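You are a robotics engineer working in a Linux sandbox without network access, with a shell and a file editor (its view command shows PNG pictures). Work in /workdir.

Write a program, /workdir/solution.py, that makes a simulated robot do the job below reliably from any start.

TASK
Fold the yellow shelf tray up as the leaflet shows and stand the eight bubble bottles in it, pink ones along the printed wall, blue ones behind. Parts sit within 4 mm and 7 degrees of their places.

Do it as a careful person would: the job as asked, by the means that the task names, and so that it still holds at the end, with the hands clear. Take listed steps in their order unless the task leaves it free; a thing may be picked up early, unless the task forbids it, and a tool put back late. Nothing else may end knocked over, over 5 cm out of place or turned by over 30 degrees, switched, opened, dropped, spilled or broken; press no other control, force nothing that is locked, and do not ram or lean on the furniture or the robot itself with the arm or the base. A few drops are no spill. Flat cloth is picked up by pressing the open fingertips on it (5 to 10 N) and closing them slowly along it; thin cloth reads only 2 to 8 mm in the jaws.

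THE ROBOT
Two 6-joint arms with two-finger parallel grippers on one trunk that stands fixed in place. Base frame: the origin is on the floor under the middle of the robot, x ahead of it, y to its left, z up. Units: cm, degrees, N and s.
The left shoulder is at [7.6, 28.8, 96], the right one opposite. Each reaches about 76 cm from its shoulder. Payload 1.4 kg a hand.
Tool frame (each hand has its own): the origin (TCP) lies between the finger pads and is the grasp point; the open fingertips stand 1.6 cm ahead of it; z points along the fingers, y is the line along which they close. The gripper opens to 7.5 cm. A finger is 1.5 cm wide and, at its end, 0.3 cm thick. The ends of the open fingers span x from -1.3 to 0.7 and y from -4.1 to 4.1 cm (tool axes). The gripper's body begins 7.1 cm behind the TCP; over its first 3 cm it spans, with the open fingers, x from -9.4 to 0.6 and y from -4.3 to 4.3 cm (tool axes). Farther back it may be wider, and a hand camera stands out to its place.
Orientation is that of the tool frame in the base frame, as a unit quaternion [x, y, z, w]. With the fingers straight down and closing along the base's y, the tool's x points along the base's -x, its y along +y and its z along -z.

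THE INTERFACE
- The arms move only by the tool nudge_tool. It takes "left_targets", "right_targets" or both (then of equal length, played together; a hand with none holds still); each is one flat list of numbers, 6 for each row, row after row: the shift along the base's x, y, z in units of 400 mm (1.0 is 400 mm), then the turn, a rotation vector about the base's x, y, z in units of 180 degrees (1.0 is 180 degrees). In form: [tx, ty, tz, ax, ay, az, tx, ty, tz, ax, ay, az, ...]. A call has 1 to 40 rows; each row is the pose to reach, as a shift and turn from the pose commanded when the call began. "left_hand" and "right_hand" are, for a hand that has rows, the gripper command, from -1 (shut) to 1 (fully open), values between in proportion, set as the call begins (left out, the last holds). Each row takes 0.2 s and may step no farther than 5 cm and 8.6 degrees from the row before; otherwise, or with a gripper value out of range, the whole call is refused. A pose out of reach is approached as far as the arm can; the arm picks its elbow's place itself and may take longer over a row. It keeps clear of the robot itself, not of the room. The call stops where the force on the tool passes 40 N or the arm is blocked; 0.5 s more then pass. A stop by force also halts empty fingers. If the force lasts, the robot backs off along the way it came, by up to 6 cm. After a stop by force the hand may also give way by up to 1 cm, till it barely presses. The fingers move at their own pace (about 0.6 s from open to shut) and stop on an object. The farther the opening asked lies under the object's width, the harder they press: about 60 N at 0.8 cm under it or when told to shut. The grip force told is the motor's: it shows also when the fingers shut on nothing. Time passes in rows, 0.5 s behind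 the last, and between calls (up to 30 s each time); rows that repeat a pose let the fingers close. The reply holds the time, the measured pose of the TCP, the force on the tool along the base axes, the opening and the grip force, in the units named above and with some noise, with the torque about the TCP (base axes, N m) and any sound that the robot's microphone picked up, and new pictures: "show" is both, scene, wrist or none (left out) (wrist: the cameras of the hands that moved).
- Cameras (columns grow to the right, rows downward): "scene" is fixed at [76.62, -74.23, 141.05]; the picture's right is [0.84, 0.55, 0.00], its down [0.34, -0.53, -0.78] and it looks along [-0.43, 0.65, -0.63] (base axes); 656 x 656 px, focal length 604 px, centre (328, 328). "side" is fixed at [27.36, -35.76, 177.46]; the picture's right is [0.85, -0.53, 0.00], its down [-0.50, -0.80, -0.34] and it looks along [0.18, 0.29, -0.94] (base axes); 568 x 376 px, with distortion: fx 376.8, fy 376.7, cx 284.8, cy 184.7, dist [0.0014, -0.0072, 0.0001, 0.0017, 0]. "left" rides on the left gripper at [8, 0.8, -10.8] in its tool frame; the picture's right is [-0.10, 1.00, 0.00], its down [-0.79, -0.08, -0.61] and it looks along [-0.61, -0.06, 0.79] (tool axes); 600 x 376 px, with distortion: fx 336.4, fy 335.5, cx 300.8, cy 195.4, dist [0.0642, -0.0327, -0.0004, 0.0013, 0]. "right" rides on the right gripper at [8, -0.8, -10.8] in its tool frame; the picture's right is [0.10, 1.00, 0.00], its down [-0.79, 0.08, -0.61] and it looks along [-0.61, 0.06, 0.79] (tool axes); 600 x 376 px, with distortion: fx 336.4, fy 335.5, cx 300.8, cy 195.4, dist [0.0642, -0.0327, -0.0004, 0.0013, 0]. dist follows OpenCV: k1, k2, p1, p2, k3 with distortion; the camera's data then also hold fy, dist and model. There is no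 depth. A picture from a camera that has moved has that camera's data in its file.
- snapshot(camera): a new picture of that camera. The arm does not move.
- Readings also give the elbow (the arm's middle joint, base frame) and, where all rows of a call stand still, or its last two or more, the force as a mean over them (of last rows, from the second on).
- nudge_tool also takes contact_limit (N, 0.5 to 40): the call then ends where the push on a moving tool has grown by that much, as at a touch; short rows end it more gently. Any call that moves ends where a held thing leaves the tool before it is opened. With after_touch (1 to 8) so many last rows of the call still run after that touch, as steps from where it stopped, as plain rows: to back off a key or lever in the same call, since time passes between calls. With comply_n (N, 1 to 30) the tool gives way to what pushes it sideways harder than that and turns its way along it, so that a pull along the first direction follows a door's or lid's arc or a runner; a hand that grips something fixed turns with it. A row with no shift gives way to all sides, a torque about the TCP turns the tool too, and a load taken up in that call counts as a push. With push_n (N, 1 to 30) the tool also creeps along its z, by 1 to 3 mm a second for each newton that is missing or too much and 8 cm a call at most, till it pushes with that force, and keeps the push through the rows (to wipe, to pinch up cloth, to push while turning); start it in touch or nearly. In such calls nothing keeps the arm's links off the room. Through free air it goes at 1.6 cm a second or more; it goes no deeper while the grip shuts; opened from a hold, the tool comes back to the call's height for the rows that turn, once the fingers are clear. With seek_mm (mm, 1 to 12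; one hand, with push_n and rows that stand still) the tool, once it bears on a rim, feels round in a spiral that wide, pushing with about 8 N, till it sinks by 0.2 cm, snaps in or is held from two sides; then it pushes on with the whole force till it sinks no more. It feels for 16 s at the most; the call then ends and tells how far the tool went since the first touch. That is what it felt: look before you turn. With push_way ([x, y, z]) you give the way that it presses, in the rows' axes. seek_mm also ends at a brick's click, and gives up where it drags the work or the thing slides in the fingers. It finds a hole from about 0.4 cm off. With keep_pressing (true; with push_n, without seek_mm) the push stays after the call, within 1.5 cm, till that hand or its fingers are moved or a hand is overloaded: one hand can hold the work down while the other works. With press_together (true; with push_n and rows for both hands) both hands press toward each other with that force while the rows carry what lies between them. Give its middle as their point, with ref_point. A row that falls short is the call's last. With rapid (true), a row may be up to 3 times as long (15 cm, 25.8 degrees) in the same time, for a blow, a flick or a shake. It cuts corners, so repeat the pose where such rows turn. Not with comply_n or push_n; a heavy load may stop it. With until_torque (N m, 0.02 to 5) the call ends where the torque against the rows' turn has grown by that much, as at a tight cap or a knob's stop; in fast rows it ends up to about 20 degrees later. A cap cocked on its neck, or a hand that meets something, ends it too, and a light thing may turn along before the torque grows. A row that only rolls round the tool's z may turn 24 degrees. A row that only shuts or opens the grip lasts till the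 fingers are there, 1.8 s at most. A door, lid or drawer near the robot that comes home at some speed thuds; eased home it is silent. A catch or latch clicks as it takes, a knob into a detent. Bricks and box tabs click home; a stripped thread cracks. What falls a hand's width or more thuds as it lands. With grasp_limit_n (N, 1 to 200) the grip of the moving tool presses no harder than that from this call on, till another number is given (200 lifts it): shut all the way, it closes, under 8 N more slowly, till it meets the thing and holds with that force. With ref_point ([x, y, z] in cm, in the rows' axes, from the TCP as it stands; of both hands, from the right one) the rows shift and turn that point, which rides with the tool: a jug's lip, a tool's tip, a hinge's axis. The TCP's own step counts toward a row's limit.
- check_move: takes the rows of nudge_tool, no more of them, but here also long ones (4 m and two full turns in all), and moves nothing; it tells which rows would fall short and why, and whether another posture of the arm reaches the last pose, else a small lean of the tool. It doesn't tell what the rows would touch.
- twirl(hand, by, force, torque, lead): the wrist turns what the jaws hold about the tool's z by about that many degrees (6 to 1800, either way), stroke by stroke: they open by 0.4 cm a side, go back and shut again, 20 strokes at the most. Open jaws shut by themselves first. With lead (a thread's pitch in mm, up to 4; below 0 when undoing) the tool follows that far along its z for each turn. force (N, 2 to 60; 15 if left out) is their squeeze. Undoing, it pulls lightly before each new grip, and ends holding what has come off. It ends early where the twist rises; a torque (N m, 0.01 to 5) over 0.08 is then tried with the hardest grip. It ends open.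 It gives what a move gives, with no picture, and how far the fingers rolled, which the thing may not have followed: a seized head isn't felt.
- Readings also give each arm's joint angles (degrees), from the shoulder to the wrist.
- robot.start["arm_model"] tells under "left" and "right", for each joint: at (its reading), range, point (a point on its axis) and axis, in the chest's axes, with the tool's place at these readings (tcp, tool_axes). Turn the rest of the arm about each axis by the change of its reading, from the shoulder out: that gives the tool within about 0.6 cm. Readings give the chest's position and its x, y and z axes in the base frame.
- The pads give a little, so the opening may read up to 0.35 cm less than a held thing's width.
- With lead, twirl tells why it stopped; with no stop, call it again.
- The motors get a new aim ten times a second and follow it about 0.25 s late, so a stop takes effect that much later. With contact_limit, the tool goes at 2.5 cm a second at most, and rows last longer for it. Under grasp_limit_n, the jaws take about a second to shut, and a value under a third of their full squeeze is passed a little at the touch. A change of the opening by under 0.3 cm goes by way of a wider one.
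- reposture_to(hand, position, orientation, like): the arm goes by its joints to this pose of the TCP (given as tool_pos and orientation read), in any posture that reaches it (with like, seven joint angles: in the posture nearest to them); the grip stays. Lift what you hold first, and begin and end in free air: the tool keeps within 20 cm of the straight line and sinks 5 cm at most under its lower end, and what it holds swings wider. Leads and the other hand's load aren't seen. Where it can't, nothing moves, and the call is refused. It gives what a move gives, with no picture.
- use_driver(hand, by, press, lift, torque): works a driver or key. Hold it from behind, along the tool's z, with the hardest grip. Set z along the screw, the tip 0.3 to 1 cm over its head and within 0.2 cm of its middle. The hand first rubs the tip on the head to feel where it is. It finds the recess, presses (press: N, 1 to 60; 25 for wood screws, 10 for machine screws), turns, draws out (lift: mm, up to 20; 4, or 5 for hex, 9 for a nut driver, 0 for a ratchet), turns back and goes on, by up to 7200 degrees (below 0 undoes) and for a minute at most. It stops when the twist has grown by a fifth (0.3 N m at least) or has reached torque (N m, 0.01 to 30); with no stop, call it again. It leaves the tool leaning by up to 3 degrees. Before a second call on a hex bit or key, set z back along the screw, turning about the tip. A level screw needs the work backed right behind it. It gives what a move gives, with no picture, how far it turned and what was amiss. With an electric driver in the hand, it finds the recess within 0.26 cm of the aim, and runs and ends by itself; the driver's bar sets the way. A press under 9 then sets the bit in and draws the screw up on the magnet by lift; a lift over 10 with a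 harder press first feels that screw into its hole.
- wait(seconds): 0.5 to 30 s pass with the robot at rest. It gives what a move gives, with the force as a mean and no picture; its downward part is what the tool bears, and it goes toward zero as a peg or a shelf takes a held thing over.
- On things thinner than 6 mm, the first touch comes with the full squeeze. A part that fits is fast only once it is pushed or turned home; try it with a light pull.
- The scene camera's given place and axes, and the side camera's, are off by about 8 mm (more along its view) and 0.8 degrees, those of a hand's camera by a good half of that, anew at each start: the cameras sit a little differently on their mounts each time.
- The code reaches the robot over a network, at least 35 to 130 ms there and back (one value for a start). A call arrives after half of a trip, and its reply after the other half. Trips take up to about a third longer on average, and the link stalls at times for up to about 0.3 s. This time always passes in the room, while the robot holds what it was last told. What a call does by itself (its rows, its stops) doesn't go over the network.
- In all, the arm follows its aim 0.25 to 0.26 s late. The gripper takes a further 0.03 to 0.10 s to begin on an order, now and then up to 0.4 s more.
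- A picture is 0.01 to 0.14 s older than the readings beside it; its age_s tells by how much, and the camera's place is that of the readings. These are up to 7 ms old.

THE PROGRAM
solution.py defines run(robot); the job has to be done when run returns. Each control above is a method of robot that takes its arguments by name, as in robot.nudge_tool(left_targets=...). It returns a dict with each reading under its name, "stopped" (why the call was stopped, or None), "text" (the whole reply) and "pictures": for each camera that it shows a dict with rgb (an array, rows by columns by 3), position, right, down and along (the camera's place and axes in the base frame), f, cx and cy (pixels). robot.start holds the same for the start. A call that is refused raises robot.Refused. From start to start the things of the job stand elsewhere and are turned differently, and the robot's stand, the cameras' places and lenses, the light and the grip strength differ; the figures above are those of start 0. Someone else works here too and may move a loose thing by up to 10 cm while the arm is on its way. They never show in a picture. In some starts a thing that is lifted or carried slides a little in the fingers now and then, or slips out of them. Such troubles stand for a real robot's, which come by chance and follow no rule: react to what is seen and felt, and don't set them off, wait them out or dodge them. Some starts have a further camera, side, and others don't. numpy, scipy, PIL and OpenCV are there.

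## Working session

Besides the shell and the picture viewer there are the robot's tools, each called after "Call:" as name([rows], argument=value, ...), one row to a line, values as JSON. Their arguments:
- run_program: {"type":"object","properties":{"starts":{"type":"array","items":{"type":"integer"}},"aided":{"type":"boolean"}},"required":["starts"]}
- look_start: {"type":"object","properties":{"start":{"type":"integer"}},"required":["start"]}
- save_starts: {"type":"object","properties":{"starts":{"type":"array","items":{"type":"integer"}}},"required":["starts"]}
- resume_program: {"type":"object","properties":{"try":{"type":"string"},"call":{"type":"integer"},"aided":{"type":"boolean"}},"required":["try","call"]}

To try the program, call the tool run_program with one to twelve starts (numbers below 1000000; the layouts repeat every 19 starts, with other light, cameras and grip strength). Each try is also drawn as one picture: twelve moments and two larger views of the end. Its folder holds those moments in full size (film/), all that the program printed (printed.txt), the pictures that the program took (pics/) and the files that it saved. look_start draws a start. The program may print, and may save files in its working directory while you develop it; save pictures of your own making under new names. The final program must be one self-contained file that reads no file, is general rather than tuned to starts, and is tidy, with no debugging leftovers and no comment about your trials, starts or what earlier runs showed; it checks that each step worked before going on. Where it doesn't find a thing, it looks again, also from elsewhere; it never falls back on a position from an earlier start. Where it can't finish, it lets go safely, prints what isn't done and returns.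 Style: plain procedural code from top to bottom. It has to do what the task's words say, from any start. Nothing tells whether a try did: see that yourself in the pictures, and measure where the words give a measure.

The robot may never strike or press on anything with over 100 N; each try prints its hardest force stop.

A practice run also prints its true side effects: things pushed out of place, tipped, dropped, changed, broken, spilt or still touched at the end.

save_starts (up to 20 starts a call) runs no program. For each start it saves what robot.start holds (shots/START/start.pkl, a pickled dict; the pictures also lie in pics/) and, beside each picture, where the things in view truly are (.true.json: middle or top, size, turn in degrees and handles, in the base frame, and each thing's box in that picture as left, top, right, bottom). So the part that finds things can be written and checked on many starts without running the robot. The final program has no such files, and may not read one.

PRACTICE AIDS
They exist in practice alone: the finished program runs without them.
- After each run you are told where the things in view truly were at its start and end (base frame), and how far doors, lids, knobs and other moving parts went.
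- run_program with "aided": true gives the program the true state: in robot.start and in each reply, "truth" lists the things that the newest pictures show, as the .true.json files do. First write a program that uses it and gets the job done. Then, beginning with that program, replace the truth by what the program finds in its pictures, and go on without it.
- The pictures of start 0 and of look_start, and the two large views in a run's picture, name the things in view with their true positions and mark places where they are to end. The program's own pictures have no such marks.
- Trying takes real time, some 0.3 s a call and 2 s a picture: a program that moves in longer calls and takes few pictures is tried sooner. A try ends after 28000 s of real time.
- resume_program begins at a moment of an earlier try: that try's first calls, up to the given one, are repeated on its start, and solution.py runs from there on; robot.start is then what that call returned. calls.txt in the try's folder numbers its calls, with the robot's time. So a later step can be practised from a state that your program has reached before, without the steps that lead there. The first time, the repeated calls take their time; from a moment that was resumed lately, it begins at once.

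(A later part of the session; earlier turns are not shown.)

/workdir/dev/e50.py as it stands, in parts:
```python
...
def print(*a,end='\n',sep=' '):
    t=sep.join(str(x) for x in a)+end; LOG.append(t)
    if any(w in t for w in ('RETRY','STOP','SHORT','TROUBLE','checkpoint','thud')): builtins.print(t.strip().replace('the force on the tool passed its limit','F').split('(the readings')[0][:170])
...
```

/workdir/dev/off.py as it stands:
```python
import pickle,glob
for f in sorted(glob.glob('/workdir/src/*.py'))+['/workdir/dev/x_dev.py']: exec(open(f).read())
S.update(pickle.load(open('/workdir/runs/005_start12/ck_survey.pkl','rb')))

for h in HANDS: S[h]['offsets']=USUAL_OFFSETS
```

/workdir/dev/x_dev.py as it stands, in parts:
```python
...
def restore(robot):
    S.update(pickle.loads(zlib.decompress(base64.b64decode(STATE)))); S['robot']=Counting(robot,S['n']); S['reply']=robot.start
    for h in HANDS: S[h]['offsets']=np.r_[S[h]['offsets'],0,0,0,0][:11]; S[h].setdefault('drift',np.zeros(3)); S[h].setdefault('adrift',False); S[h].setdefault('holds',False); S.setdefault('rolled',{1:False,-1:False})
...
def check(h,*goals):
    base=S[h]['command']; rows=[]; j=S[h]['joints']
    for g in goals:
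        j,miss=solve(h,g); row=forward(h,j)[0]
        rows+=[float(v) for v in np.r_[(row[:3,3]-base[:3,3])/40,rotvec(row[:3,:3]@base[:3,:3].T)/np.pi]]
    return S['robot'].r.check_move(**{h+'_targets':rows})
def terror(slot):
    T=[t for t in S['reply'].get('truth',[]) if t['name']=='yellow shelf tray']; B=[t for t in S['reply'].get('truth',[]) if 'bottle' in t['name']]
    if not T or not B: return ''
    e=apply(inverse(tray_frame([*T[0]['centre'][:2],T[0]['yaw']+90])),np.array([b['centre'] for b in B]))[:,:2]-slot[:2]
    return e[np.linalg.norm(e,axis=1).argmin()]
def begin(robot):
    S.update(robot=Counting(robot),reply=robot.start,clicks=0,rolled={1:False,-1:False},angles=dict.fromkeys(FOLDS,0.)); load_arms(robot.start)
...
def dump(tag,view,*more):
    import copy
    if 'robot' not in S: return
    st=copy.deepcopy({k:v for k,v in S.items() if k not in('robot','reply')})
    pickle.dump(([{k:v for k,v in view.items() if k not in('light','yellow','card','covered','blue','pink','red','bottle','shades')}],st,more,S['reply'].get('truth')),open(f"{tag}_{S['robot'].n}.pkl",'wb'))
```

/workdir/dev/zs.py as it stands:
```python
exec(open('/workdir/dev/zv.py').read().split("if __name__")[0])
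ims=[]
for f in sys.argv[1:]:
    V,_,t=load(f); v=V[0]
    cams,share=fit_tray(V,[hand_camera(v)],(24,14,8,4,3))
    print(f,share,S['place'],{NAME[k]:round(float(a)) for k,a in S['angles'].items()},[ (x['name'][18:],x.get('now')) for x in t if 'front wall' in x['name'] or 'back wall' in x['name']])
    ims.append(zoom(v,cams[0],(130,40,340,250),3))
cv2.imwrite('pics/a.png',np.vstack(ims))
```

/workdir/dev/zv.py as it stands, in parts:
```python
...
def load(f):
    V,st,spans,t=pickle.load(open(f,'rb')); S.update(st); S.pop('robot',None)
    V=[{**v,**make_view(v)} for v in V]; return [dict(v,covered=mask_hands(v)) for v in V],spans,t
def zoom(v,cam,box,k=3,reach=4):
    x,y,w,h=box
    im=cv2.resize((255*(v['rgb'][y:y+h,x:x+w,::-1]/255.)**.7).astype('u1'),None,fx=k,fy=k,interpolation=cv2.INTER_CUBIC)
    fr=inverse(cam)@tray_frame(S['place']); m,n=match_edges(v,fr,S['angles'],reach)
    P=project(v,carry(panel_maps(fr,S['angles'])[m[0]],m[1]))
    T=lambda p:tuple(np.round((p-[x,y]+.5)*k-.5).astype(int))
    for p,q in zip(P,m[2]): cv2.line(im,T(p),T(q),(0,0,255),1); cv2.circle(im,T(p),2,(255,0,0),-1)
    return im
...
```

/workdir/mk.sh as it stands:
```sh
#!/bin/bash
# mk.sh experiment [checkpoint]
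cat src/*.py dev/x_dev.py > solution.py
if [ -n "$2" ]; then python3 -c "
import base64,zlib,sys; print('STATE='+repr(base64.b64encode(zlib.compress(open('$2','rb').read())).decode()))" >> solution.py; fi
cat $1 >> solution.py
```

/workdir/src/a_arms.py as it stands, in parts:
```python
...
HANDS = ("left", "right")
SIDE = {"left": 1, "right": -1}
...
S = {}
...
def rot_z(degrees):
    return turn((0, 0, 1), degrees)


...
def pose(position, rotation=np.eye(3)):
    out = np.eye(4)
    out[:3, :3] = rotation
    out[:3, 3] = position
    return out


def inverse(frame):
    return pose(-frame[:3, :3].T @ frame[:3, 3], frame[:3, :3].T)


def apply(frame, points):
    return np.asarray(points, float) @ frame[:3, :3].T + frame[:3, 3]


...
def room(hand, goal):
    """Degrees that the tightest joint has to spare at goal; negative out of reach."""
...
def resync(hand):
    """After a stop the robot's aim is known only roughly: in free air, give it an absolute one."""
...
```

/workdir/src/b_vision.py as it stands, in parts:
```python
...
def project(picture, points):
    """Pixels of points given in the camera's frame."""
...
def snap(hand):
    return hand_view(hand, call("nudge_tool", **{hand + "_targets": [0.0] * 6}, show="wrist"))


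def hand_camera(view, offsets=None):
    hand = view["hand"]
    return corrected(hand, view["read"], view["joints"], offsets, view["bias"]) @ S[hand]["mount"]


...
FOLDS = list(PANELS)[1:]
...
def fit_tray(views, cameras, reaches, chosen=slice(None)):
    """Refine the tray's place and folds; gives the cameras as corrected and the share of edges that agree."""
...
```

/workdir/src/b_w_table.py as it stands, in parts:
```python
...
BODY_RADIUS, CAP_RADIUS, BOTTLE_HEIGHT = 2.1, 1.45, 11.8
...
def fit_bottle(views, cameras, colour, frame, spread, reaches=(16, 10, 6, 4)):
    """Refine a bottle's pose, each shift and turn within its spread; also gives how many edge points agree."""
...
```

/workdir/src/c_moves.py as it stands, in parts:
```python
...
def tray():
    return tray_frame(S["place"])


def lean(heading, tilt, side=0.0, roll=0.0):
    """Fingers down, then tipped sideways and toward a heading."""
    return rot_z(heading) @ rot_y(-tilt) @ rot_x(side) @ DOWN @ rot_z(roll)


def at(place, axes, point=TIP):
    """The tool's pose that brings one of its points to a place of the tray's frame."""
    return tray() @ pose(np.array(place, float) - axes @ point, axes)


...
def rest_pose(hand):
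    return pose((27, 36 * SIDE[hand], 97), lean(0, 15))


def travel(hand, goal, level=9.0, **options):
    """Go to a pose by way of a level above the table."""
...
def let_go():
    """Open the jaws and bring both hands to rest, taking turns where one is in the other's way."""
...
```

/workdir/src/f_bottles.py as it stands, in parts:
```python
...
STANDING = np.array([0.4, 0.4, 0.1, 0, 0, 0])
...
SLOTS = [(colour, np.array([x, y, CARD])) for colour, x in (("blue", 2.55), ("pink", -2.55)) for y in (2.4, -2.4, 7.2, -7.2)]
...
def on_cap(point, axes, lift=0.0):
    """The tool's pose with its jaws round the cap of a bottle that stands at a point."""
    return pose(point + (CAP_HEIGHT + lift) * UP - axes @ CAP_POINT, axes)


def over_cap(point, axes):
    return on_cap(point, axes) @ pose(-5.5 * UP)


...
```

View /workdir/pics/a.png

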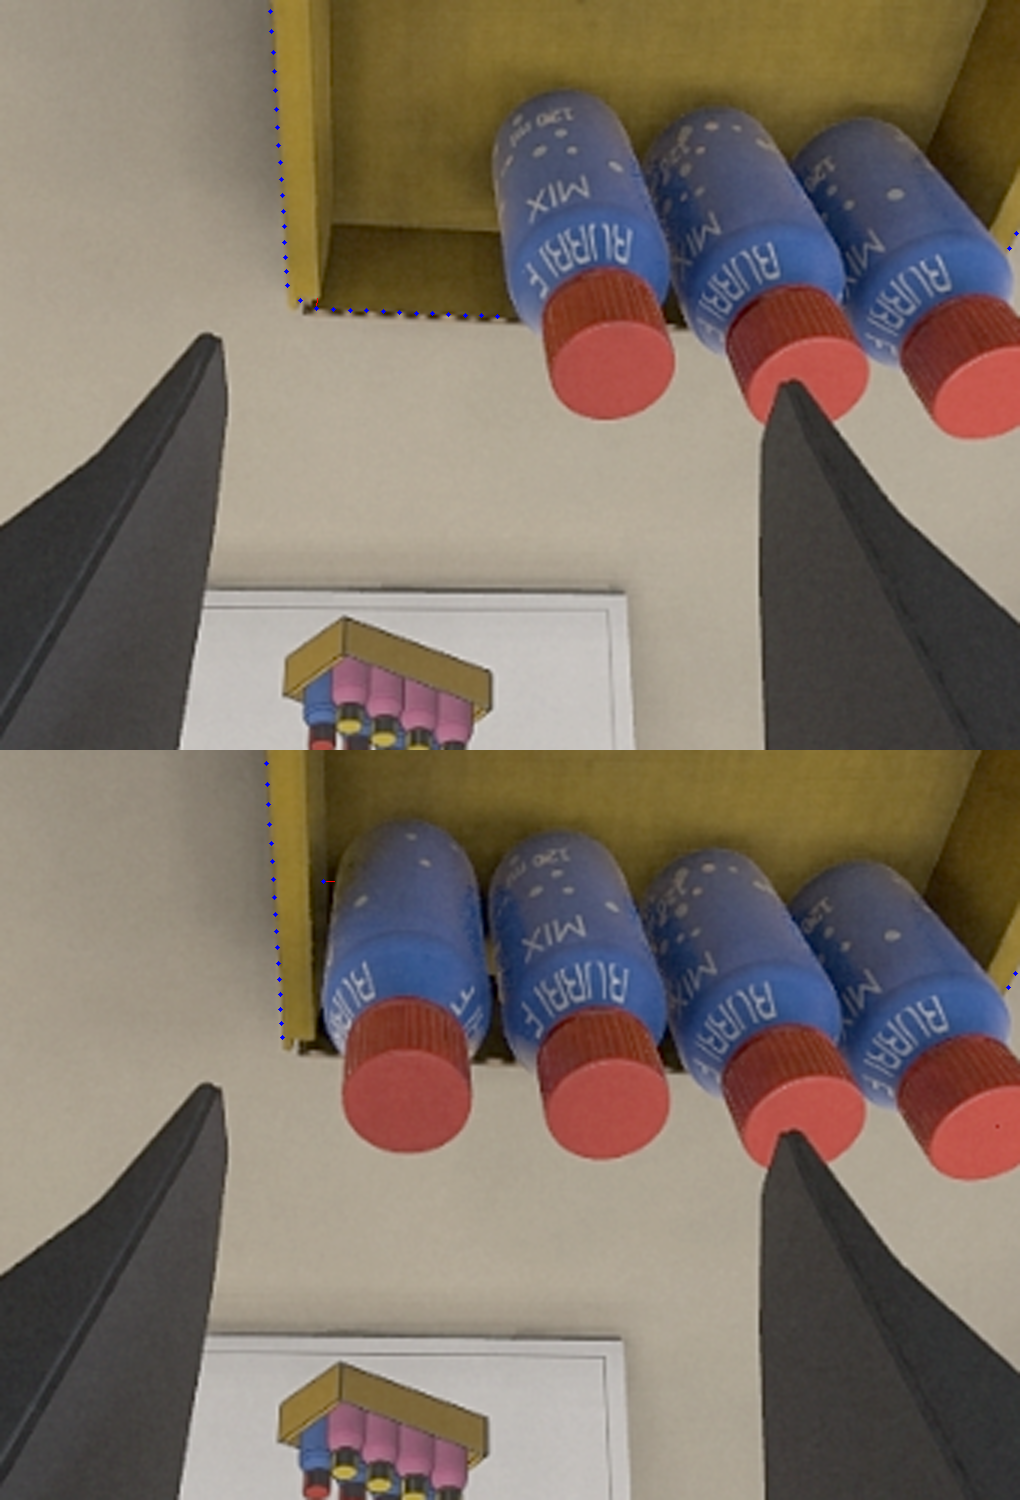

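```bash
cd /workdir; sed -i 's/zoom(v,cams\[0\],(130,40,340,250),3)/zoom(v,cams[0],(170,0,400,200),2.5)/; ' dev/zs.py; python3 dev/zs.py runs/115_start1/slots_694.pkl runs/115_start0/slots_1445.pkl 2>&1 | cut -c1-250 || ls runs/115_start0/slots*
```

```text
runs/115_start1/slots_694.pkl 0.5769230769230769 [43.22  1.94  0.22] {'bw': 88, 'lbe': 90, 'rbe': 90, 'fw': 86, 'lfe': 90, 'rfe': 90, 'low': 89, 'lwt': 88, 'liw': 90, 'row': 89, 'rwt': 88, 'riw': 90} [('front wall', 89.2), ('back wall', 86.6)]
runs/115_start0/slots_1445.pkl 0.3944954128440367 [42.81  1.7  -0.63] {'bw': 88, 'lbe': 90, 'rbe': 90, 'fw': 87, 'lfe': 90, 'rfe': 90, 'low': 89, 'lwt': 88, 'liw': 90, 'row': 89, 'rwt': 88, 'riw': 90} [('front wall', 90.1), ('back wall', 84.0)]
```

View /workdir/pics/a.png

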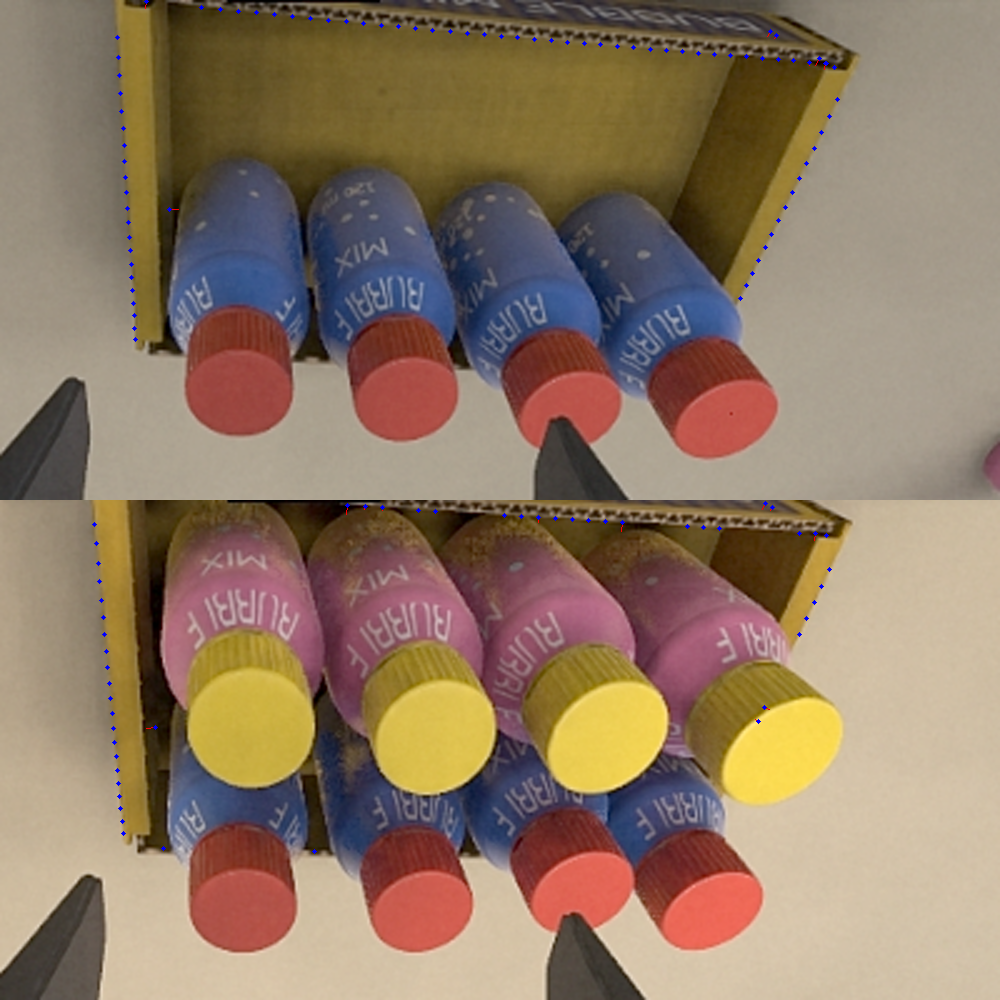

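```bash
cd /workdir; cat > dev/e57.py <<'E'
@guard
def run(robot):
    restore(robot)
    let_go()
    for hand in HANDS:
        sy=SIDE[hand]
        resync(hand)
        for name,goal in dict(A=at((-5.5,6*sy,20),lean(0,3,-5*sy)),B=at((0,14*sy,16),lean(-90*sy,0)),C=at((-5,12*sy,17),lean(-45*sy,0)),D=at((0,9*sy,19),lean(-90*sy,-5)),E=at((-2,12*sy,19),lean(0,0,-22*sy))).items():
            r=room(hand,goal); print(hand,name,round(r))
            if r<0: continue
            travel(hand,goal,level=16,gap=7.5,hold=1); dump('w'+name+hand,snap(hand))
        travel(hand,rest_pose(hand))
E
./mk.sh dev/e57.py runs/115_start0/ck_fill_tray.pkl; ls runs/105_start19/*.pkl | grep -v "slots\|grip\|jaws"; tail -3 runs/105_start19/calls.txt
```

```text
runs/105_start19/ck_fill_tray.pkl
971 1539.6 s nudge_tool
972 1541.3 s nudge_tool
973 1542.1 s nudge_tool
```

Call:
resume_program(try="115_start0", call=1445, aided=true)

```text
start 0: the program ran to its end; ended at 2209 s after 24 calls; force stops 2, the hardest at 45 N; side effects: none; picture: runs/120_start0/film.png
truly, at the start (base frame, cm): yellow shelf tray middle [44.0, -1.8, 74.1], turned -108.0 degrees; small bubble bottle middle [41.3, 25.5, 79.9], turned 4.0 degrees; small bubble bottle middle [42.9, -30.2, 79.9], turned 167.0 degrees; small bubble bottle middle [44.5, 34.3, 79.9], turned 35.0 degrees; small bubble bottle middle [36.6, -38.7, 79.9], turned 72.0 degrees; small bubble bottle middle [56.8, -29.0, 79.9], turned 7.0 degrees; small bubble bottle middle [49.6, 22.2, 79.9], turned -28.0 degrees; small bubble bottle middle [58.8, -42.8, 79.9], turned 13.0 degrees; small bubble bottle middle [63.6, 21.7, 79.9], turned 69.0 degrees; yellow shelf tray front wall middle [36.5, 0.7, 74.1],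 turned to -0.0 degrees (shut 90.0, open 0.0); yellow shelf tray left front ear middle [40.6, 12.5, 74.1], turned to -0.0 degrees (shut 90.0, open 0.0); yellow shelf tray left outer wall middle [48.1, 10.5, 74.1], turned to 0.0 degrees (shut 90.0, open 0.0); yellow shelf tray left wall top middle [49.0, 13.2, 74.1], turned to -0.0 degrees (shut 90.0, open 0.0); yellow shelf tray left inner wall middle [49.8, 15.8, 74.1], turned to -0.0 degrees (shut 90.0, open 0.0); yellow shelf tray right front ear middle [32.7, -11.3, 74.1], turned to 0.0 degrees (shut 90.0, open 0.0); yellow shelf tray back wall middle [51.5, -4.3, 74.1], turned to -0.0 degrees (shut 90.0, open 0.0)
truly, at the end (base frame, cm): yellow shelf tray middle [43.1, 1.8, 74.1], turned -94.0 degrees; small bubble bottle middle [46.8, 9.0, 80.2], turned 3.0 degrees; small bubble bottle middle [46.0, -0.2, 80.2], turned 170.0 degrees; small bubble bottle middle [46.5, 4.7, 80.2], turned 19.0 degrees; small bubble bottle middle [45.8, -5.2, 80.2], turned 81.0 degrees; small bubble bottle middle [40.8, -5.4, 80.2], turned 4.0 degrees; small bubble bottle middle [41.1, 9.1, 80.2], turned -19.0 degrees; small bubble bottle middle [40.6, -0.8, 80.2], turned 20.0 degrees; small bubble bottle middle [41.8, 3.6, 80.2], turned 77.0 degrees; yellow shelf tray right wall top middle [42.4, -8.4, 79.0], turned to 89.1 degrees (shut 90.0, open 0.0); yellow shelf tray right inner wall middle [42.4, -8.0, 76.6], turned to 90.1 degrees (shut 90.0, open 0.0); yellow shelf tray right back ear middle [45.7, -8.6, 76.6], turned to 89.4 degrees (shut 90.0, open 0.0); yellow shelf tray right outer wall middle [42.4, -8.8, 76.6], turned to 89.4 degrees (shut 90.0, open 0.0); yellow shelf tray back wall middle [48.7, 1.4, 76.6],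 turned to 85.3 degrees (shut 90.0, open 0.0); yellow shelf tray front wall middle [37.6, 2.1, 76.6], turned to 90.1 degrees (shut 90.0, open 0.0); yellow shelf tray left wall top middle [43.8, 12.0, 79.1], turned to 88.6 degrees (shut 90.0, open 0.0)
truly, parts that move: yellow shelf tray front wall turns from 90 (shut) to 0 (open) degrees: -0 at the start, -0 to 91.6 on the way, 90.1 at the end; yellow shelf tray left front ear turns from 90 (shut) to 0 (open) degrees: -0 at the start, -0 to 90.3 on the way, 89.5 at the end; yellow shelf tray left outer wall turns from 90 (shut) to 0 (open) degrees: 0 at the start, 0 to 90.5 on the way, 89.4 at the end; yellow shelf tray left wall top turns from 90 (shut) to 0 (open) degrees: -0 at the start, -0 to 98.4 on the way, 88.6 at the end; yellow shelf tray left inner wall turns from 90 (shut) to 0 (open) degrees: -0 at the start, -0 to 112.3 on the way, 90.6 at the end; yellow shelf tray right front ear turns from 90 (shut) to 0 (open) degrees: 0 at the start, 0 to 90.2 on the way, 89.5 at the end; yellow shelf tray back wall turns from 90 (shut) to 0 (open) degrees: -0 at the start, -0 to 85.7 on the way, 85.3 at the end; yellow shelf tray right outer wall turns from 90 (shut) to 0 (open) degrees: 1 at the start, 0.5 to 90.6 on the way, 89.4 at the end
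left A 15
left B 18
left C 17
left D 2
left E 21
right A 17
right B 19
right C 18
right D 0
right E 26
TROUBLE the right arm cannot reach [42.6 -6.9 94.5]
```

```bash
cd /workdir; python3 - <<'E'
import pickle,glob,cv2,numpy as np
ims=[]
for f in ['runs/115_start0/slots_1445.pkl']+sorted(glob.glob('runs/120_start0/w*.pkl'),key=lambda f:int(f.split('_')[-1][:-4])):
    V,st,_,t=pickle.load(open(f,'rb')); print(f,[(x['centre'],x['yaw']) for x in t if x['name']=='yellow shelf tray'])
    if 'left' in f: ims.append(V[0]['rgb'][...,::-1])
ims.append(ims[0]*0)
cv2.imwrite('pics/a.png',np.vstack([np.hstack(ims[i:i+2]) for i in (0,2,4)]))
E
```

```text
runs/115_start0/slots_1445.pkl [([43.0, 1.6, 74.1], -91.0)]
runs/120_start0/wAleft_1451.pkl [([43.1, 1.8, 74.1], -94.0)]
runs/120_start0/wBleft_1453.pkl [([43.1, 1.8, 74.1], -94.0)]
runs/120_start0/wCleft_1455.pkl [([43.1, 1.8, 74.1], -94.0)]
runs/120_start0/wDleft_1457.pkl [([43.1, 1.8, 74.1], -94.0)]
runs/120_start0/wEleft_1459.pkl [([43.1, 1.8, 74.1], -94.0)]
runs/120_start0/wAright_1463.pkl [([43.1, 1.8, 74.1], -94.0)]
runs/120_start0/wBright_1465.pkl [([43.1, 1.8, 74.1], -94.0)]
runs/120_start0/wCright_1467.pkl [([43.1, 1.8, 74.1], -94.0)]
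runs/120_start0/wDright_1469.pkl [([43.1, 1.8, 74.1], -94.0)]
```

View /workdir/pics/a.png

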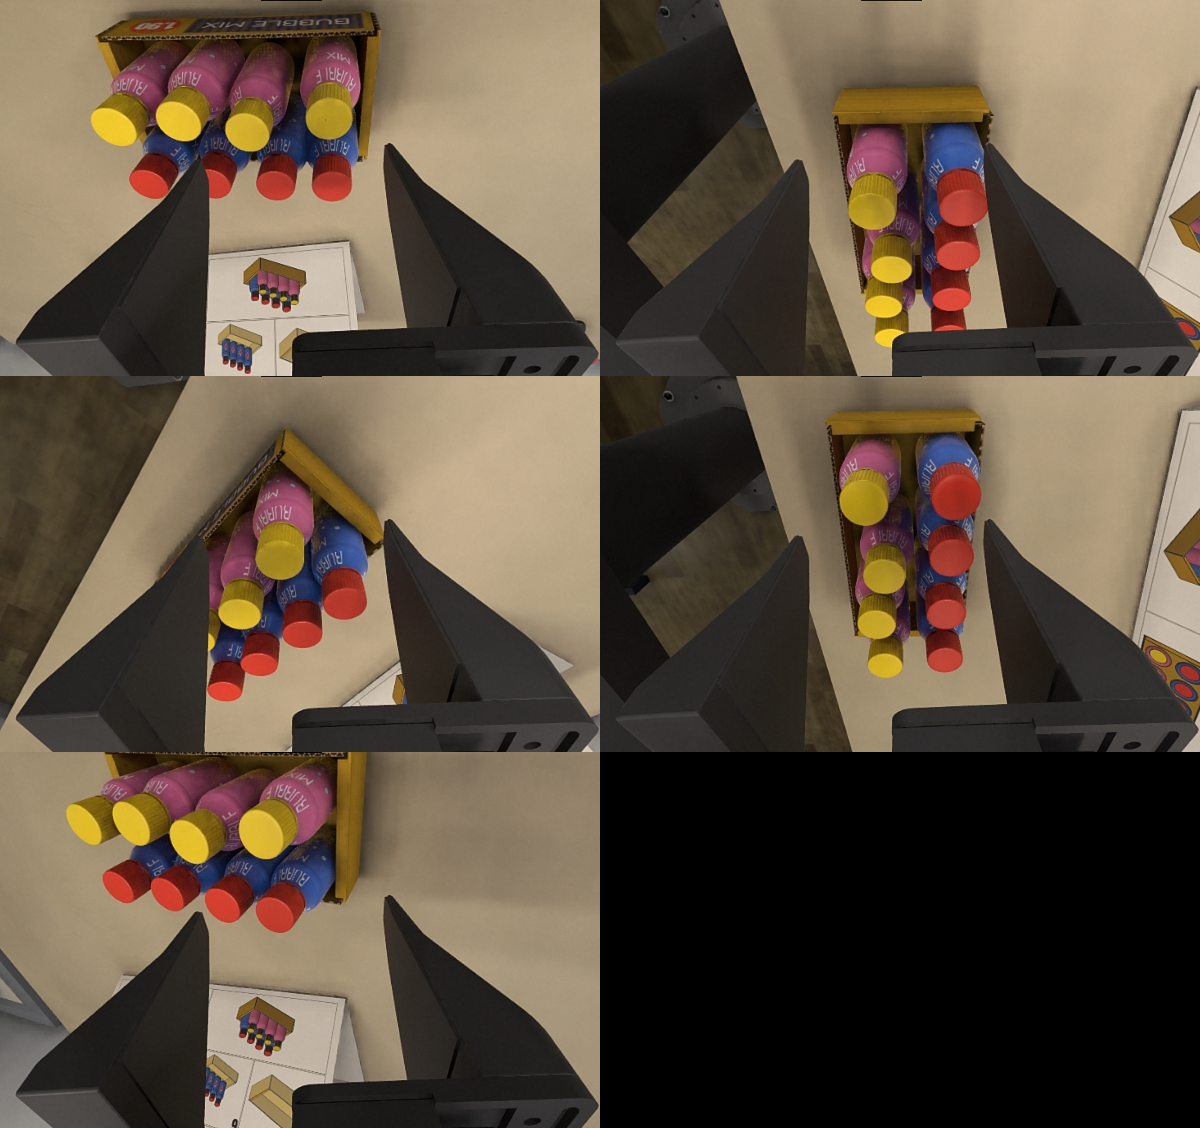

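```bash
cd /workdir; python3 - <<'E'
import pickle,glob,cv2,numpy as np
for f in ['runs/115_start0/slots_1445.pkl','runs/120_start0/wAleft_1451.pkl']:
    V,st,_,t=pickle.load(open(f,'rb')); print([(x['centre'][:2],x['yaw']) for x in t if 'bottle' in x['name']])
E
tail -30 runs/120_start0/calls.txt | head -12; grep -c . runs/120_start0/calls.txt; sed -n '1440,1450p' runs/115_start0/calls.txt; grep -n "stop" runs/115_start0/calls.txt | head
```

```text
[([46.3, 8.6], 7.0), ([46.2, -0.2], 172.0), ([45.6, 4.4], 31.0), ([46.2, -5.3], 95.0), ([40.8, -5.2], 8.0), ([41.2, 8.3], -17.0), ([40.9, -0.7], 27.0), ([40.9, 3.6], 77.0)]
[([46.8, 9.0], 3.0), ([46.0, -0.2], 170.0), ([46.5, 4.7], 19.0), ([45.8, -5.2], 81.0), ([40.8, -5.4], 4.0), ([41.1, 9.1], -19.0), ([40.6, -0.8], 20.0), ([41.8, 3.6], 77.0)]
1440 2158.7 s nudge_tool
1441 2159.7 s nudge_tool
1442 2161.2 s nudge_tool
1443 2162.6 s nudge_tool
1444 2164.4 s nudge_tool
1445 2165.2 s nudge_tool
1446 2166.6 s nudge_tool
1447 2168.0 s nudge_tool
1448 2170.8 s nudge_tool
1449 2171.6 s reposture_to
1450 2174.4 s nudge_tool
1451 2175.1 s nudge_tool
1469
1440 2158.3 s nudge_tool
1441 2159.3 s nudge_tool
1442 2160.8 s nudge_tool
1443 2162.2 s nudge_tool
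1444 2164.0 s nudge_tool
1445 2164.8 s nudge_tool
1446 2166.3 s nudge_tool
1447 2169.1 s nudge_tool
```

```bash
cd /workdir; cat > dev/ws.py <<'E'
exec(open('/workdir/dev/zb.py').read().split("if __name__")[0])
ims=[]
for f in sorted(sys.argv[1:]):
    V,_,t=load(f); v=V[0]; S['reply']={'truth':t}; hand=v['hand']
    S["angles"] = {name: 87.7 if name[0] in ("wall", "top") else 89.7 for name in FOLDS}
    cams,share=fit_tray(V,[hand_camera(v)],(24,14,8,4,3))
    out=[]
    for colour,slot in SLOTS:
        if slot[1]*SIDE[hand]>0:
            e=terror(slot)
            fr,n=fit_bottle(V,cams,colour,pose(apply(tray(),slot)),STANDING)
            out.append(f"{n} {(apply(inverse(tray()),fr[:3,3])-slot)[:2]-e}")
    print(f.split('/')[-1][:7],round(share,2),S['place'],round(S['angles']['wall',-1]),round(S['angles']['wall',1]),*out)
    if 'wB' in f: ims.append(zoom(v,cams[0],(180,60,260,260),2.3))
cv2.imwrite('pics/a.png',np.hstack(ims))
E
python3 dev/ws.py runs/120_start0/w*.pkl
```

```text
Traceback (most recent call last):
  File "/workdir/dev/ws.py", line 1, in <module>
    exec(open('/workdir/dev/zb.py').read().split("if __name__")[0])
    ~~~~^^^^^^^^^^^^^^^^^^^^^^^^^^^^^^^^^^^^^^^^^^^^^^^^^^^^^^^^^^^
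  File "<string>", line 1
    exec(open('/workdir/dev/zv.py').read().split("
                                                 ^
SyntaxError: unterminated string literal (detected at line 1)
```

View /workdir/pics/a.png

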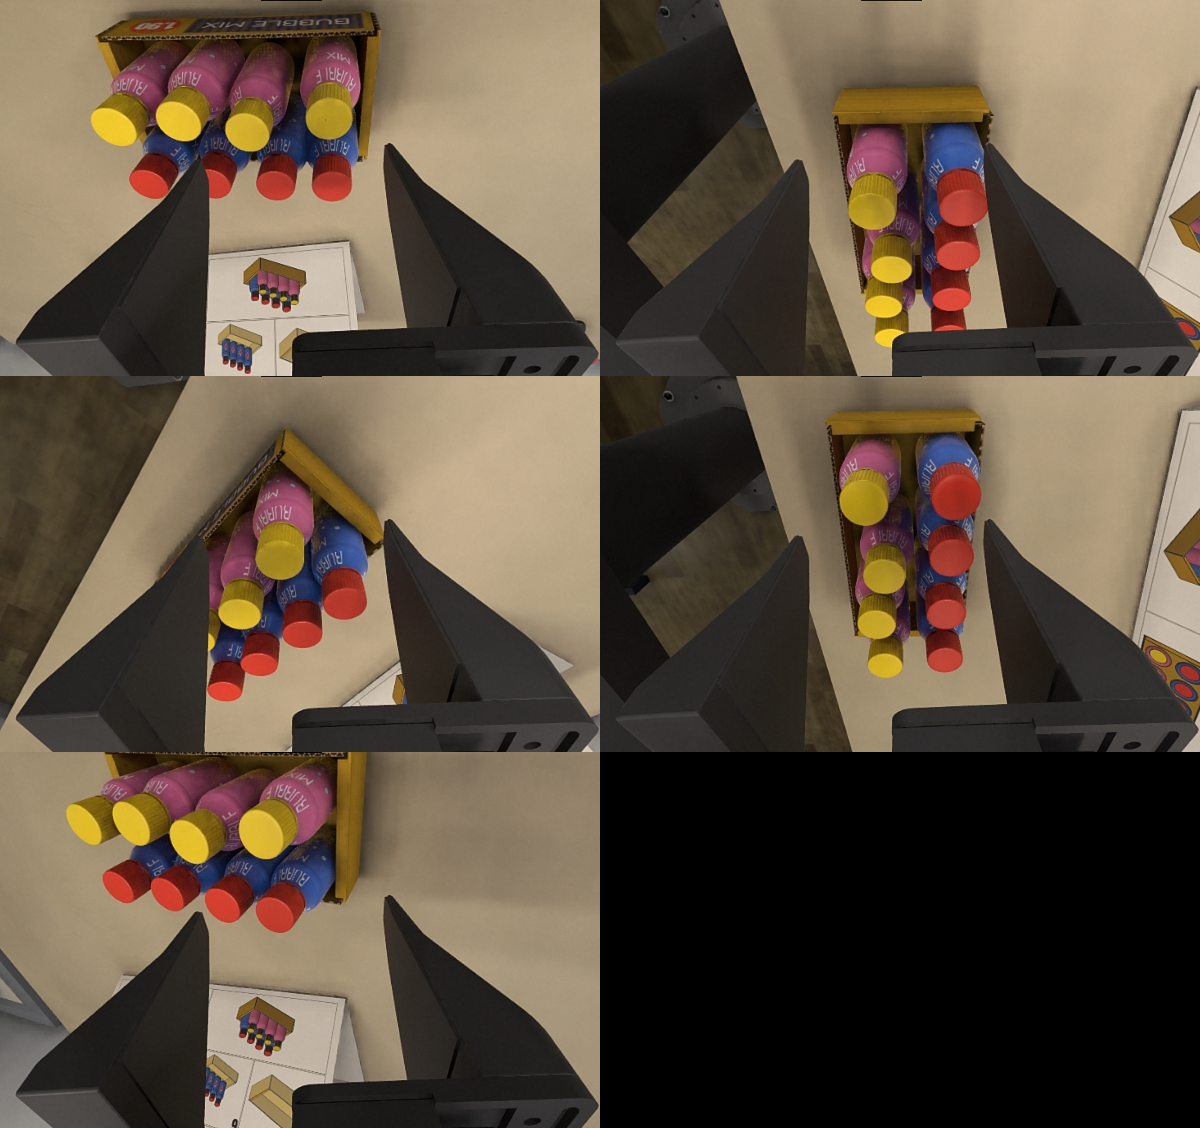

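```bash
cd /workdir; sed -i "1s#.*#__name__='x'; exec(open('/workdir/dev/zb.py').read())#" dev/ws.py; python3 dev/ws.py runs/120_start0/w*.pkl
```

```text
wAleft_ 0.5 [42.4   1.54 -4.15] 86 88 24 [-0.02  0.09] 24 [-0.08  0.08] 32 [0.02 0.17] 30 [0.18 0.18]
wAright 0.5 [42.38  1.88 -3.74] 86 88 28 [-0.05 -0.08] 23 [-0.05  0.07] 36 [0.15 0.13] 34 [0.06 0.04]
wBleft_ 0.38 [42.8   2.15 -2.93] 88 87 21 [-0.18 -0.3 ] 21 [-0.09 -0.31] 25 [-0.24  0.06] 35 [ 0.08 -0.13]
wBright 0.31 [42.46  1.52 -1.46] 89 87 14 [ 0.13 -0.36] 30 [-0.01 -0.1 ] 20 [0.23 0.17] 31 [-0.03  0.12]
wCleft_ 0.36 [42.73  1.49 -0.96] 89 87 24 [-0.3   0.13] 26 [-0.07  0.12] 26 [-0.34  0.46] 35 [0.08 0.48]
wCright 0.49 [42.41  1.9  -4.23] 87 88 23 [-0.01 -0.27] 28 [ 0.05 -0.16] 19 [ 0.19 -0.05] 34 [ 0.14 -0.16]
wDleft_ 0.49 [42.54  1.74 -4.27] 89 86 24 [-0.12  0.07] 36 [-0.05  0.03] 22 [-0.13  0.16] 38 [0.04 0.07]
wDright 0.25 [42.36  1.62 -2.82] 88 87 25 [ 0.08 -0.05] 35 [-0.05  0.08] 27 [0.11 0.2 ] 36 [-0.1   0.16]
wEleft_ 0.56 [42.73  1.71 -3.77] 88 88 22 [-0.22 -0.05] 27 [-0.22 -0.03] 25 [-0.28  0.09] 35 [-0.12  0.02]
```

View /workdir/pics/a.png

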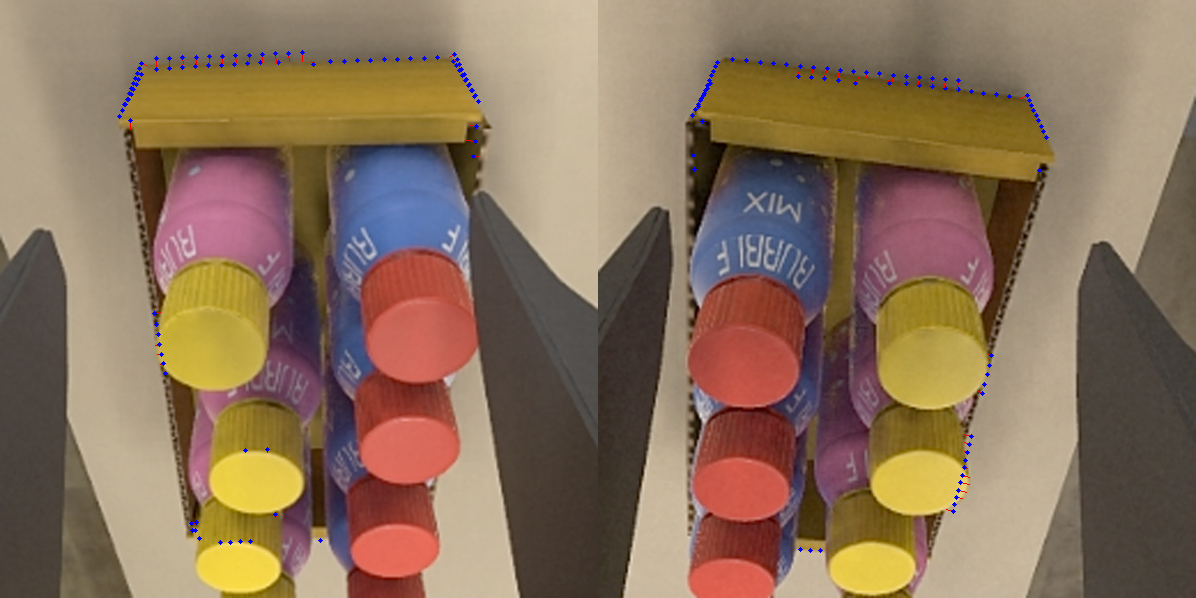

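```bash
cd /workdir; cat > dev/ws2.py <<'E'
__name__='x'; exec(open('/workdir/dev/zb.py').read())
def mask_caps(view, camera):
    ring = np.array([rot_z(angle) @ (CAP_RADIUS + 0.5, 0, z) for angle in range(0, 360, 30) for z in (9.2, 12.1)])
    for bottle in S["bottles"]:
        if "slot" in bottle:
            pixels = project(view, apply(inverse(camera) @ tray(), ring + bottle["slot"] + bottle["error"]))
            cv2.fillConvexPoly(view["bottle"], cv2.convexHull(pixels.astype(np.int32)), 1)
for hand in HANDS:
  for pair in ('A','AB','AD','AC','ABD'):
    V=[]
    for c in pair:
        v,_,t=load(glob.glob(f'runs/120_start0/w{c}{hand}_*')[0]); V+=v
    S['reply']={'truth':t}
    S["angles"] = {name: 87.7 if name[0] in ("wall", "top") else 89.7 for name in FOLDS}
    C=[hand_camera(v) for v in V]
    cams,share=fit_tray(V,C,(24,14,8))
    for v,c in zip(V,cams): mask_caps(v,c)
    S["angles"] = {name: 87.7 if name[0] in ("wall", "top") else 89.7 for name in FOLDS}
    cams,share=fit_tray(V,C,(14,8,4,3))
    out=[]
    for colour,slot in SLOTS:
        if slot[1]*SIDE[hand]>0:
            e=terror(slot)
            fr,n=fit_bottle(V,cams,colour,pose(apply(tray(),slot)),STANDING)
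            out.append(f"{n} {(apply(inverse(tray()),fr[:3,3])-slot)[:2]-e}")
    print(hand,pair,round(share,2),S['place'],round(S['angles']['wall',-1]),round(S['angles']['wall',1]),*out)
E
python3 dev/ws2.py
```

```text
left A 0.59 [42.42  1.53 -4.2 ] 86 88 24 [-0.01  0.07] 24 [-0.07  0.07] 32 [0.03 0.16] 30 [0.2  0.19]
left AB 0.57 [42.52  1.73 -4.19] 85 87 46 [-0.09  0.16] 44 [-0.09  0.17] 56 [-0.03  0.24] 62 [0.12 0.27]
left AD 0.49 [42.48  1.68 -4.4 ] 85 86 49 [-0.08  0.04] 58 [-0.04  0.02] 54 [-0.02  0.12] 68 [0.08 0.09]
left AC 0.63 [42.57  1.58 -4.32] 86 88 43 [-0.32  0.05] 46 [-0.29  0.03] 47 [-0.39  0.19] 54 [-0.33  0.1 ]
left ABD 0.49 [42.53  1.75 -4.3 ] 85 86 69 [-0.08  0.11] 80 [-0.06  0.09] 80 [-0.04  0.17] 97 [0.11 0.18]
right A 0.67 [42.37  1.87 -3.74] 86 88 28 [-0.04 -0.07] 23 [-0.04  0.06] 36 [0.12 0.12] 34 [0.06 0.05]
right AB 0.53 [42.49  1.68 -2.87] 86 86 43 [0.09 0.01] 52 [0.05 0.08] 55 [0.22 0.22] 66 [0.04 0.1 ]
right AD 0.62 [42.39  1.82 -3.57] 87 86 52 [ 0.05 -0.09] 58 [-0.02  0.04] 63 [0.15 0.07] 70 [-0.02 -0.  ]
right AC 0.61 [42.4   1.92 -3.88] 86 87 52 [-0.   -0.13] 50 [ 0.06 -0.05] 51 [0.13 0.06] 67 [ 0.09 -0.06]
right ABD 0.54 [42.49  1.72 -3.31] 87 86 68 [ 0.06 -0.09] 87 [0.01 0.  ] 83 [0.18 0.1 ] 103 [ 0.01 -0.01]
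```

```bash
cd /workdir; cat > dev/t20.py <<'E'
exec(open('/workdir/dev/off.py').read())
import json
far=[]
for d in sorted(glob.glob('shots/*'),key=lambda d:int(d.split('/')[1])):
    pts={}
    for f in glob.glob(d+'/pics/*.true.json'):
        t=json.load(open(f)); t=t if isinstance(t,list) else t.get('things',t)
        for x in t:
            if 'bottle' in x['name']: pts[tuple(x['centre'][:2])]=1
    P=np.array(list(pts)); r=np.hypot(P[:,0]-7.6,np.abs(P[:,1])-28.8)
    print(d,len(P),P[r.argmax()],round(r.max(),1),P[r.argmin()],round(r.min(),1),'|y|',np.abs(P[:,1]).min(),np.abs(P[:,1]).max())
st=pickle.load(open('runs/115_start1/ck_fold_ends.pkl','rb')); S.update(st)
for x in (60,62,64,66,68):
    p=np.array([x,30.8,74.])
    print(x,[(t,[round(room('left',g)) for g in (over_cap(p,lean(2,t)),on_cap(p,lean(2,t)),on_cap(p,lean(2,t),6.3))]) for t in (25,30,35,40,45,50,60)])
p=np.array([40,16,74.]);print([(t,[round(room('left',g)) for g in (over_cap(p,lean(0,t)),on_cap(p,lean(0,t)),on_cap(p,lean(0,t),6.3))]) for t in (25,30,35,40,45,50,60)])
E
python3 dev/t20.py | awk 'NR<=19 || !/^shots/'
```

```text
shots/0 8 [63.6 21.7] 56.4 [ 36.6 -38.7] 30.6 |y| 21.7 42.8
shots/1 8 [64.  30.8] 56.4 [36.2 18. ] 30.6 |y| 18.0 44.1
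shots/2 8 [48.4 27. ] 40.8 [25.3 26.2] 17.9 |y| 20.7 47.7
shots/3 8 [64.5 28.2] 56.9 [38.5 32.1] 31.1 |y| 14.2 50.1
shots/4 8 [62.1 38.5] 55.4 [36.8 36.1] 30.1 |y| 19.9 49.3
shots/5 8 [ 50.2 -37.7] 43.5 [20.5 18.7] 16.4 |y| 18.7 41.5
shots/6 8 [56.8 24.8] 49.4 [ 31.3 -30. ] 23.7 |y| 23.1 43.9
shots/7 8 [ 49.4 -33.4] 42.1 [26.8 35.5] 20.3 |y| 17.2 52.3
shots/8 8 [55.3 23.5] 48.0 [ 31.6 -22.3] 24.9 |y| 22.1 44.4
shots/9 8 [62.8 43.2] 57.0 [35.4 29.1] 27.8 |y| 23.0 43.2
shots/10 8 [61.7 42.1] 55.7 [36.8 25.4] 29.4 |y| 22.7 44.7
shots/11 8 [ 57.2 -39.9] 50.8 [31.1 29.7] 23.5 |y| 19.4 46.6
shots/12 8 [56.7 45.2] 51.8 [30.9 36.8] 24.6 |y| 22.4 45.2
shots/13 8 [44.  31.3] 36.5 [22.1 28.5] 14.5 |y| 21.9 42.1
shots/14 8 [53.3 49. ] 50.0 [ 26.6 -20. ] 20.9 |y| 18.3 49.0
shots/15 8 [62.8 25.9] 55.3 [ 36.6 -32.6] 29.2 |y| 20.1 45.6
shots/16 8 [47.7 17.5] 41.7 [30.9 24.4] 23.7 |y| 17.5 44.4
shots/17 8 [ 62.7 -47.3] 58.1 [37.8 31.7] 30.3 |y| 14.3 52.6
shots/18 8 [ 57.5 -33.6] 50.1 [33.1 29.6] 25.5 |y| 17.3 52.9
60 [(25, [42, 47, 33]), (30, [53, 57, 45]), (35, [63, 66, 55]), (40, [74, 74, 65]), (45, [69, 77, 75]), (50, [62, 71, 77]), (60, [49, 59, 65])]
62 [(25, [37, 35, 18]), (30, [50, 48, 37]), (35, [61, 59, 49]), (40, [71, 67, 59]), (45, [75, 75, 68]), (50, [67, 77, 76]), (60, [54, 62, 70])]
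64 [(25, [26, 19, -1]), (30, [44, 37, 22]), (35, [57, 49, 39]), (40, [68, 59, 51]), (45, [77, 68, 60]), (50, [73, 75, 69]), (60, [60, 64, 76])]
66 [(25, [0, -1, -3]), (30, [32, 22, -1]), (35, [48, 39, 25]), (40, [61, 50, 41]), (45, [71, 60, 52]), (50, [79, 68, 61]), (60, [65, 67, 76])]
68 [(25, [-2, -3, -4]), (30, [14, -1, -2]), (35, [38, 24, 0]), (40, [52, 40, 27]), (45, [63, 51, 42]), (50, [73, 60, 53]), (60, [68, 71, 69])]
[(25, [54, 55, 51]), (30, [51, 50, 58]), (35, [45, 45, 53]), (40, [39, 40, 48]), (45, [33, 35, 43]), (50, [27, 30, 38]), (60, [16, 21, 28])]
```

```bash
cd /workdir; tail -22 runs/115_start1/log.txt | cut -c1-220; cat > dev/e58.py <<'E'
@guard
def run(robot):
    begin(robot)
    h='left'
    for x in (62,64,66):
      for t in (25,30,35,40,45):
        p=np.array([x,30.8,74.])
        txt=check(h,over_cap(p,lean(2,t)),on_cap(p,lean(2,t)),on_cap(p,lean(2,t),6.3))['text']
        print(x,t,txt[:230].replace('\n',' '))
E
./mk.sh dev/e58.py
```

```text
 nudge [-2.55 -2.4 ] down [0.03 0.06 0.17]
 slots 0.47 [43.21  1.92  0.44] 21 [-0.05 -0.22] [ 0.35 -0.2 ]; 28 [0.02 0.  ] [0.45 0.  ]; 36 [ 0.11 -0.05] [ 0.45 -0.1 ]; 
 nudge [ 2.55 -2.4 ] down [-0.14 -0.04 -0.04]
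 slots 0.47 [43.35  1.88  0.25] 28 [-0.02 -0.01] [0.35 0.  ]; 34 [-0.01  0.09] [0.45 0.  ]; 36 [ 0.12 -0.  ] [ 0.45 -0.1 ]; 
 slots 0.46 [43.36  1.82  0.05] 28 [-0.   -0.03] [0.35 0.  ]; 34 [0.01 0.07] [0.45 0.  ]; 36 [ 0.11 -0.04] [ 0.45 -0.1 ]; 
RETRY fill_slot ('pink', array([-2.55,  7.2 ,  0.3 ])) a bottle is out of reach

 slots 0.49 [43.39  1.73 -0.08] 28 [ 0. -0.] [0.35 0.  ]; 33 [0.   0.09] [0.45 0.  ]; 36 [ 0.11 -0.02] [ 0.45 -0.1 ]; 
RETRY fill_slot ('pink', array([-2.55,  7.2 ,  0.3 ])) a bottle is out of reach

 slots 0.5 [43.39  1.76 -0.01] 28 [-0.01 -0.01] [0.35 0.  ]; 34 [-0.03  0.1 ] [0.45 0.  ]; 36 [ 0.09 -0.02] [ 0.45 -0.1 ]; 
RETRY fill_slot ('pink', array([-2.55,  7.2 ,  0.3 ])) a bottle is out of reach

 slots 0.49 [43.37  1.77  0.08] 28 [-0.01 -0.  ] [0.35 0.  ]; 34 [-0.    0.09] [0.45 0.  ]; 36 [ 0.09 -0.02] [ 0.45 -0.1 ]; 
RETRY fill_slot ('pink', array([-2.55,  7.2 ,  0.3 ])) a bottle is out of reach

 slots 0.49 [43.3   1.82  0.05] 28 [0.01 0.  ] [0.35 0.  ]; 33 [0.   0.06] [0.45 0.  ]; 36 [ 0.14 -0.03] [ 0.45 -0.1 ]; 
RETRY fill_slot ('pink', array([-2.55,  7.2 ,  0.3 ])) a bottle is out of reach

 slots 0.47 [43.25  1.8   0.11] 28 [ 0.03 -0.02] [0.35 0.  ]; 33 [0.03 0.07] [0.45 0.  ]; 36 [ 0.17 -0.02] [ 0.45 -0.1 ]; 
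RETRY fill_slot ('pink', array([-2.55,  7.2 ,  0.3 ])) a bottle is out of reach
TROUBLE a bottle is out of reach
```

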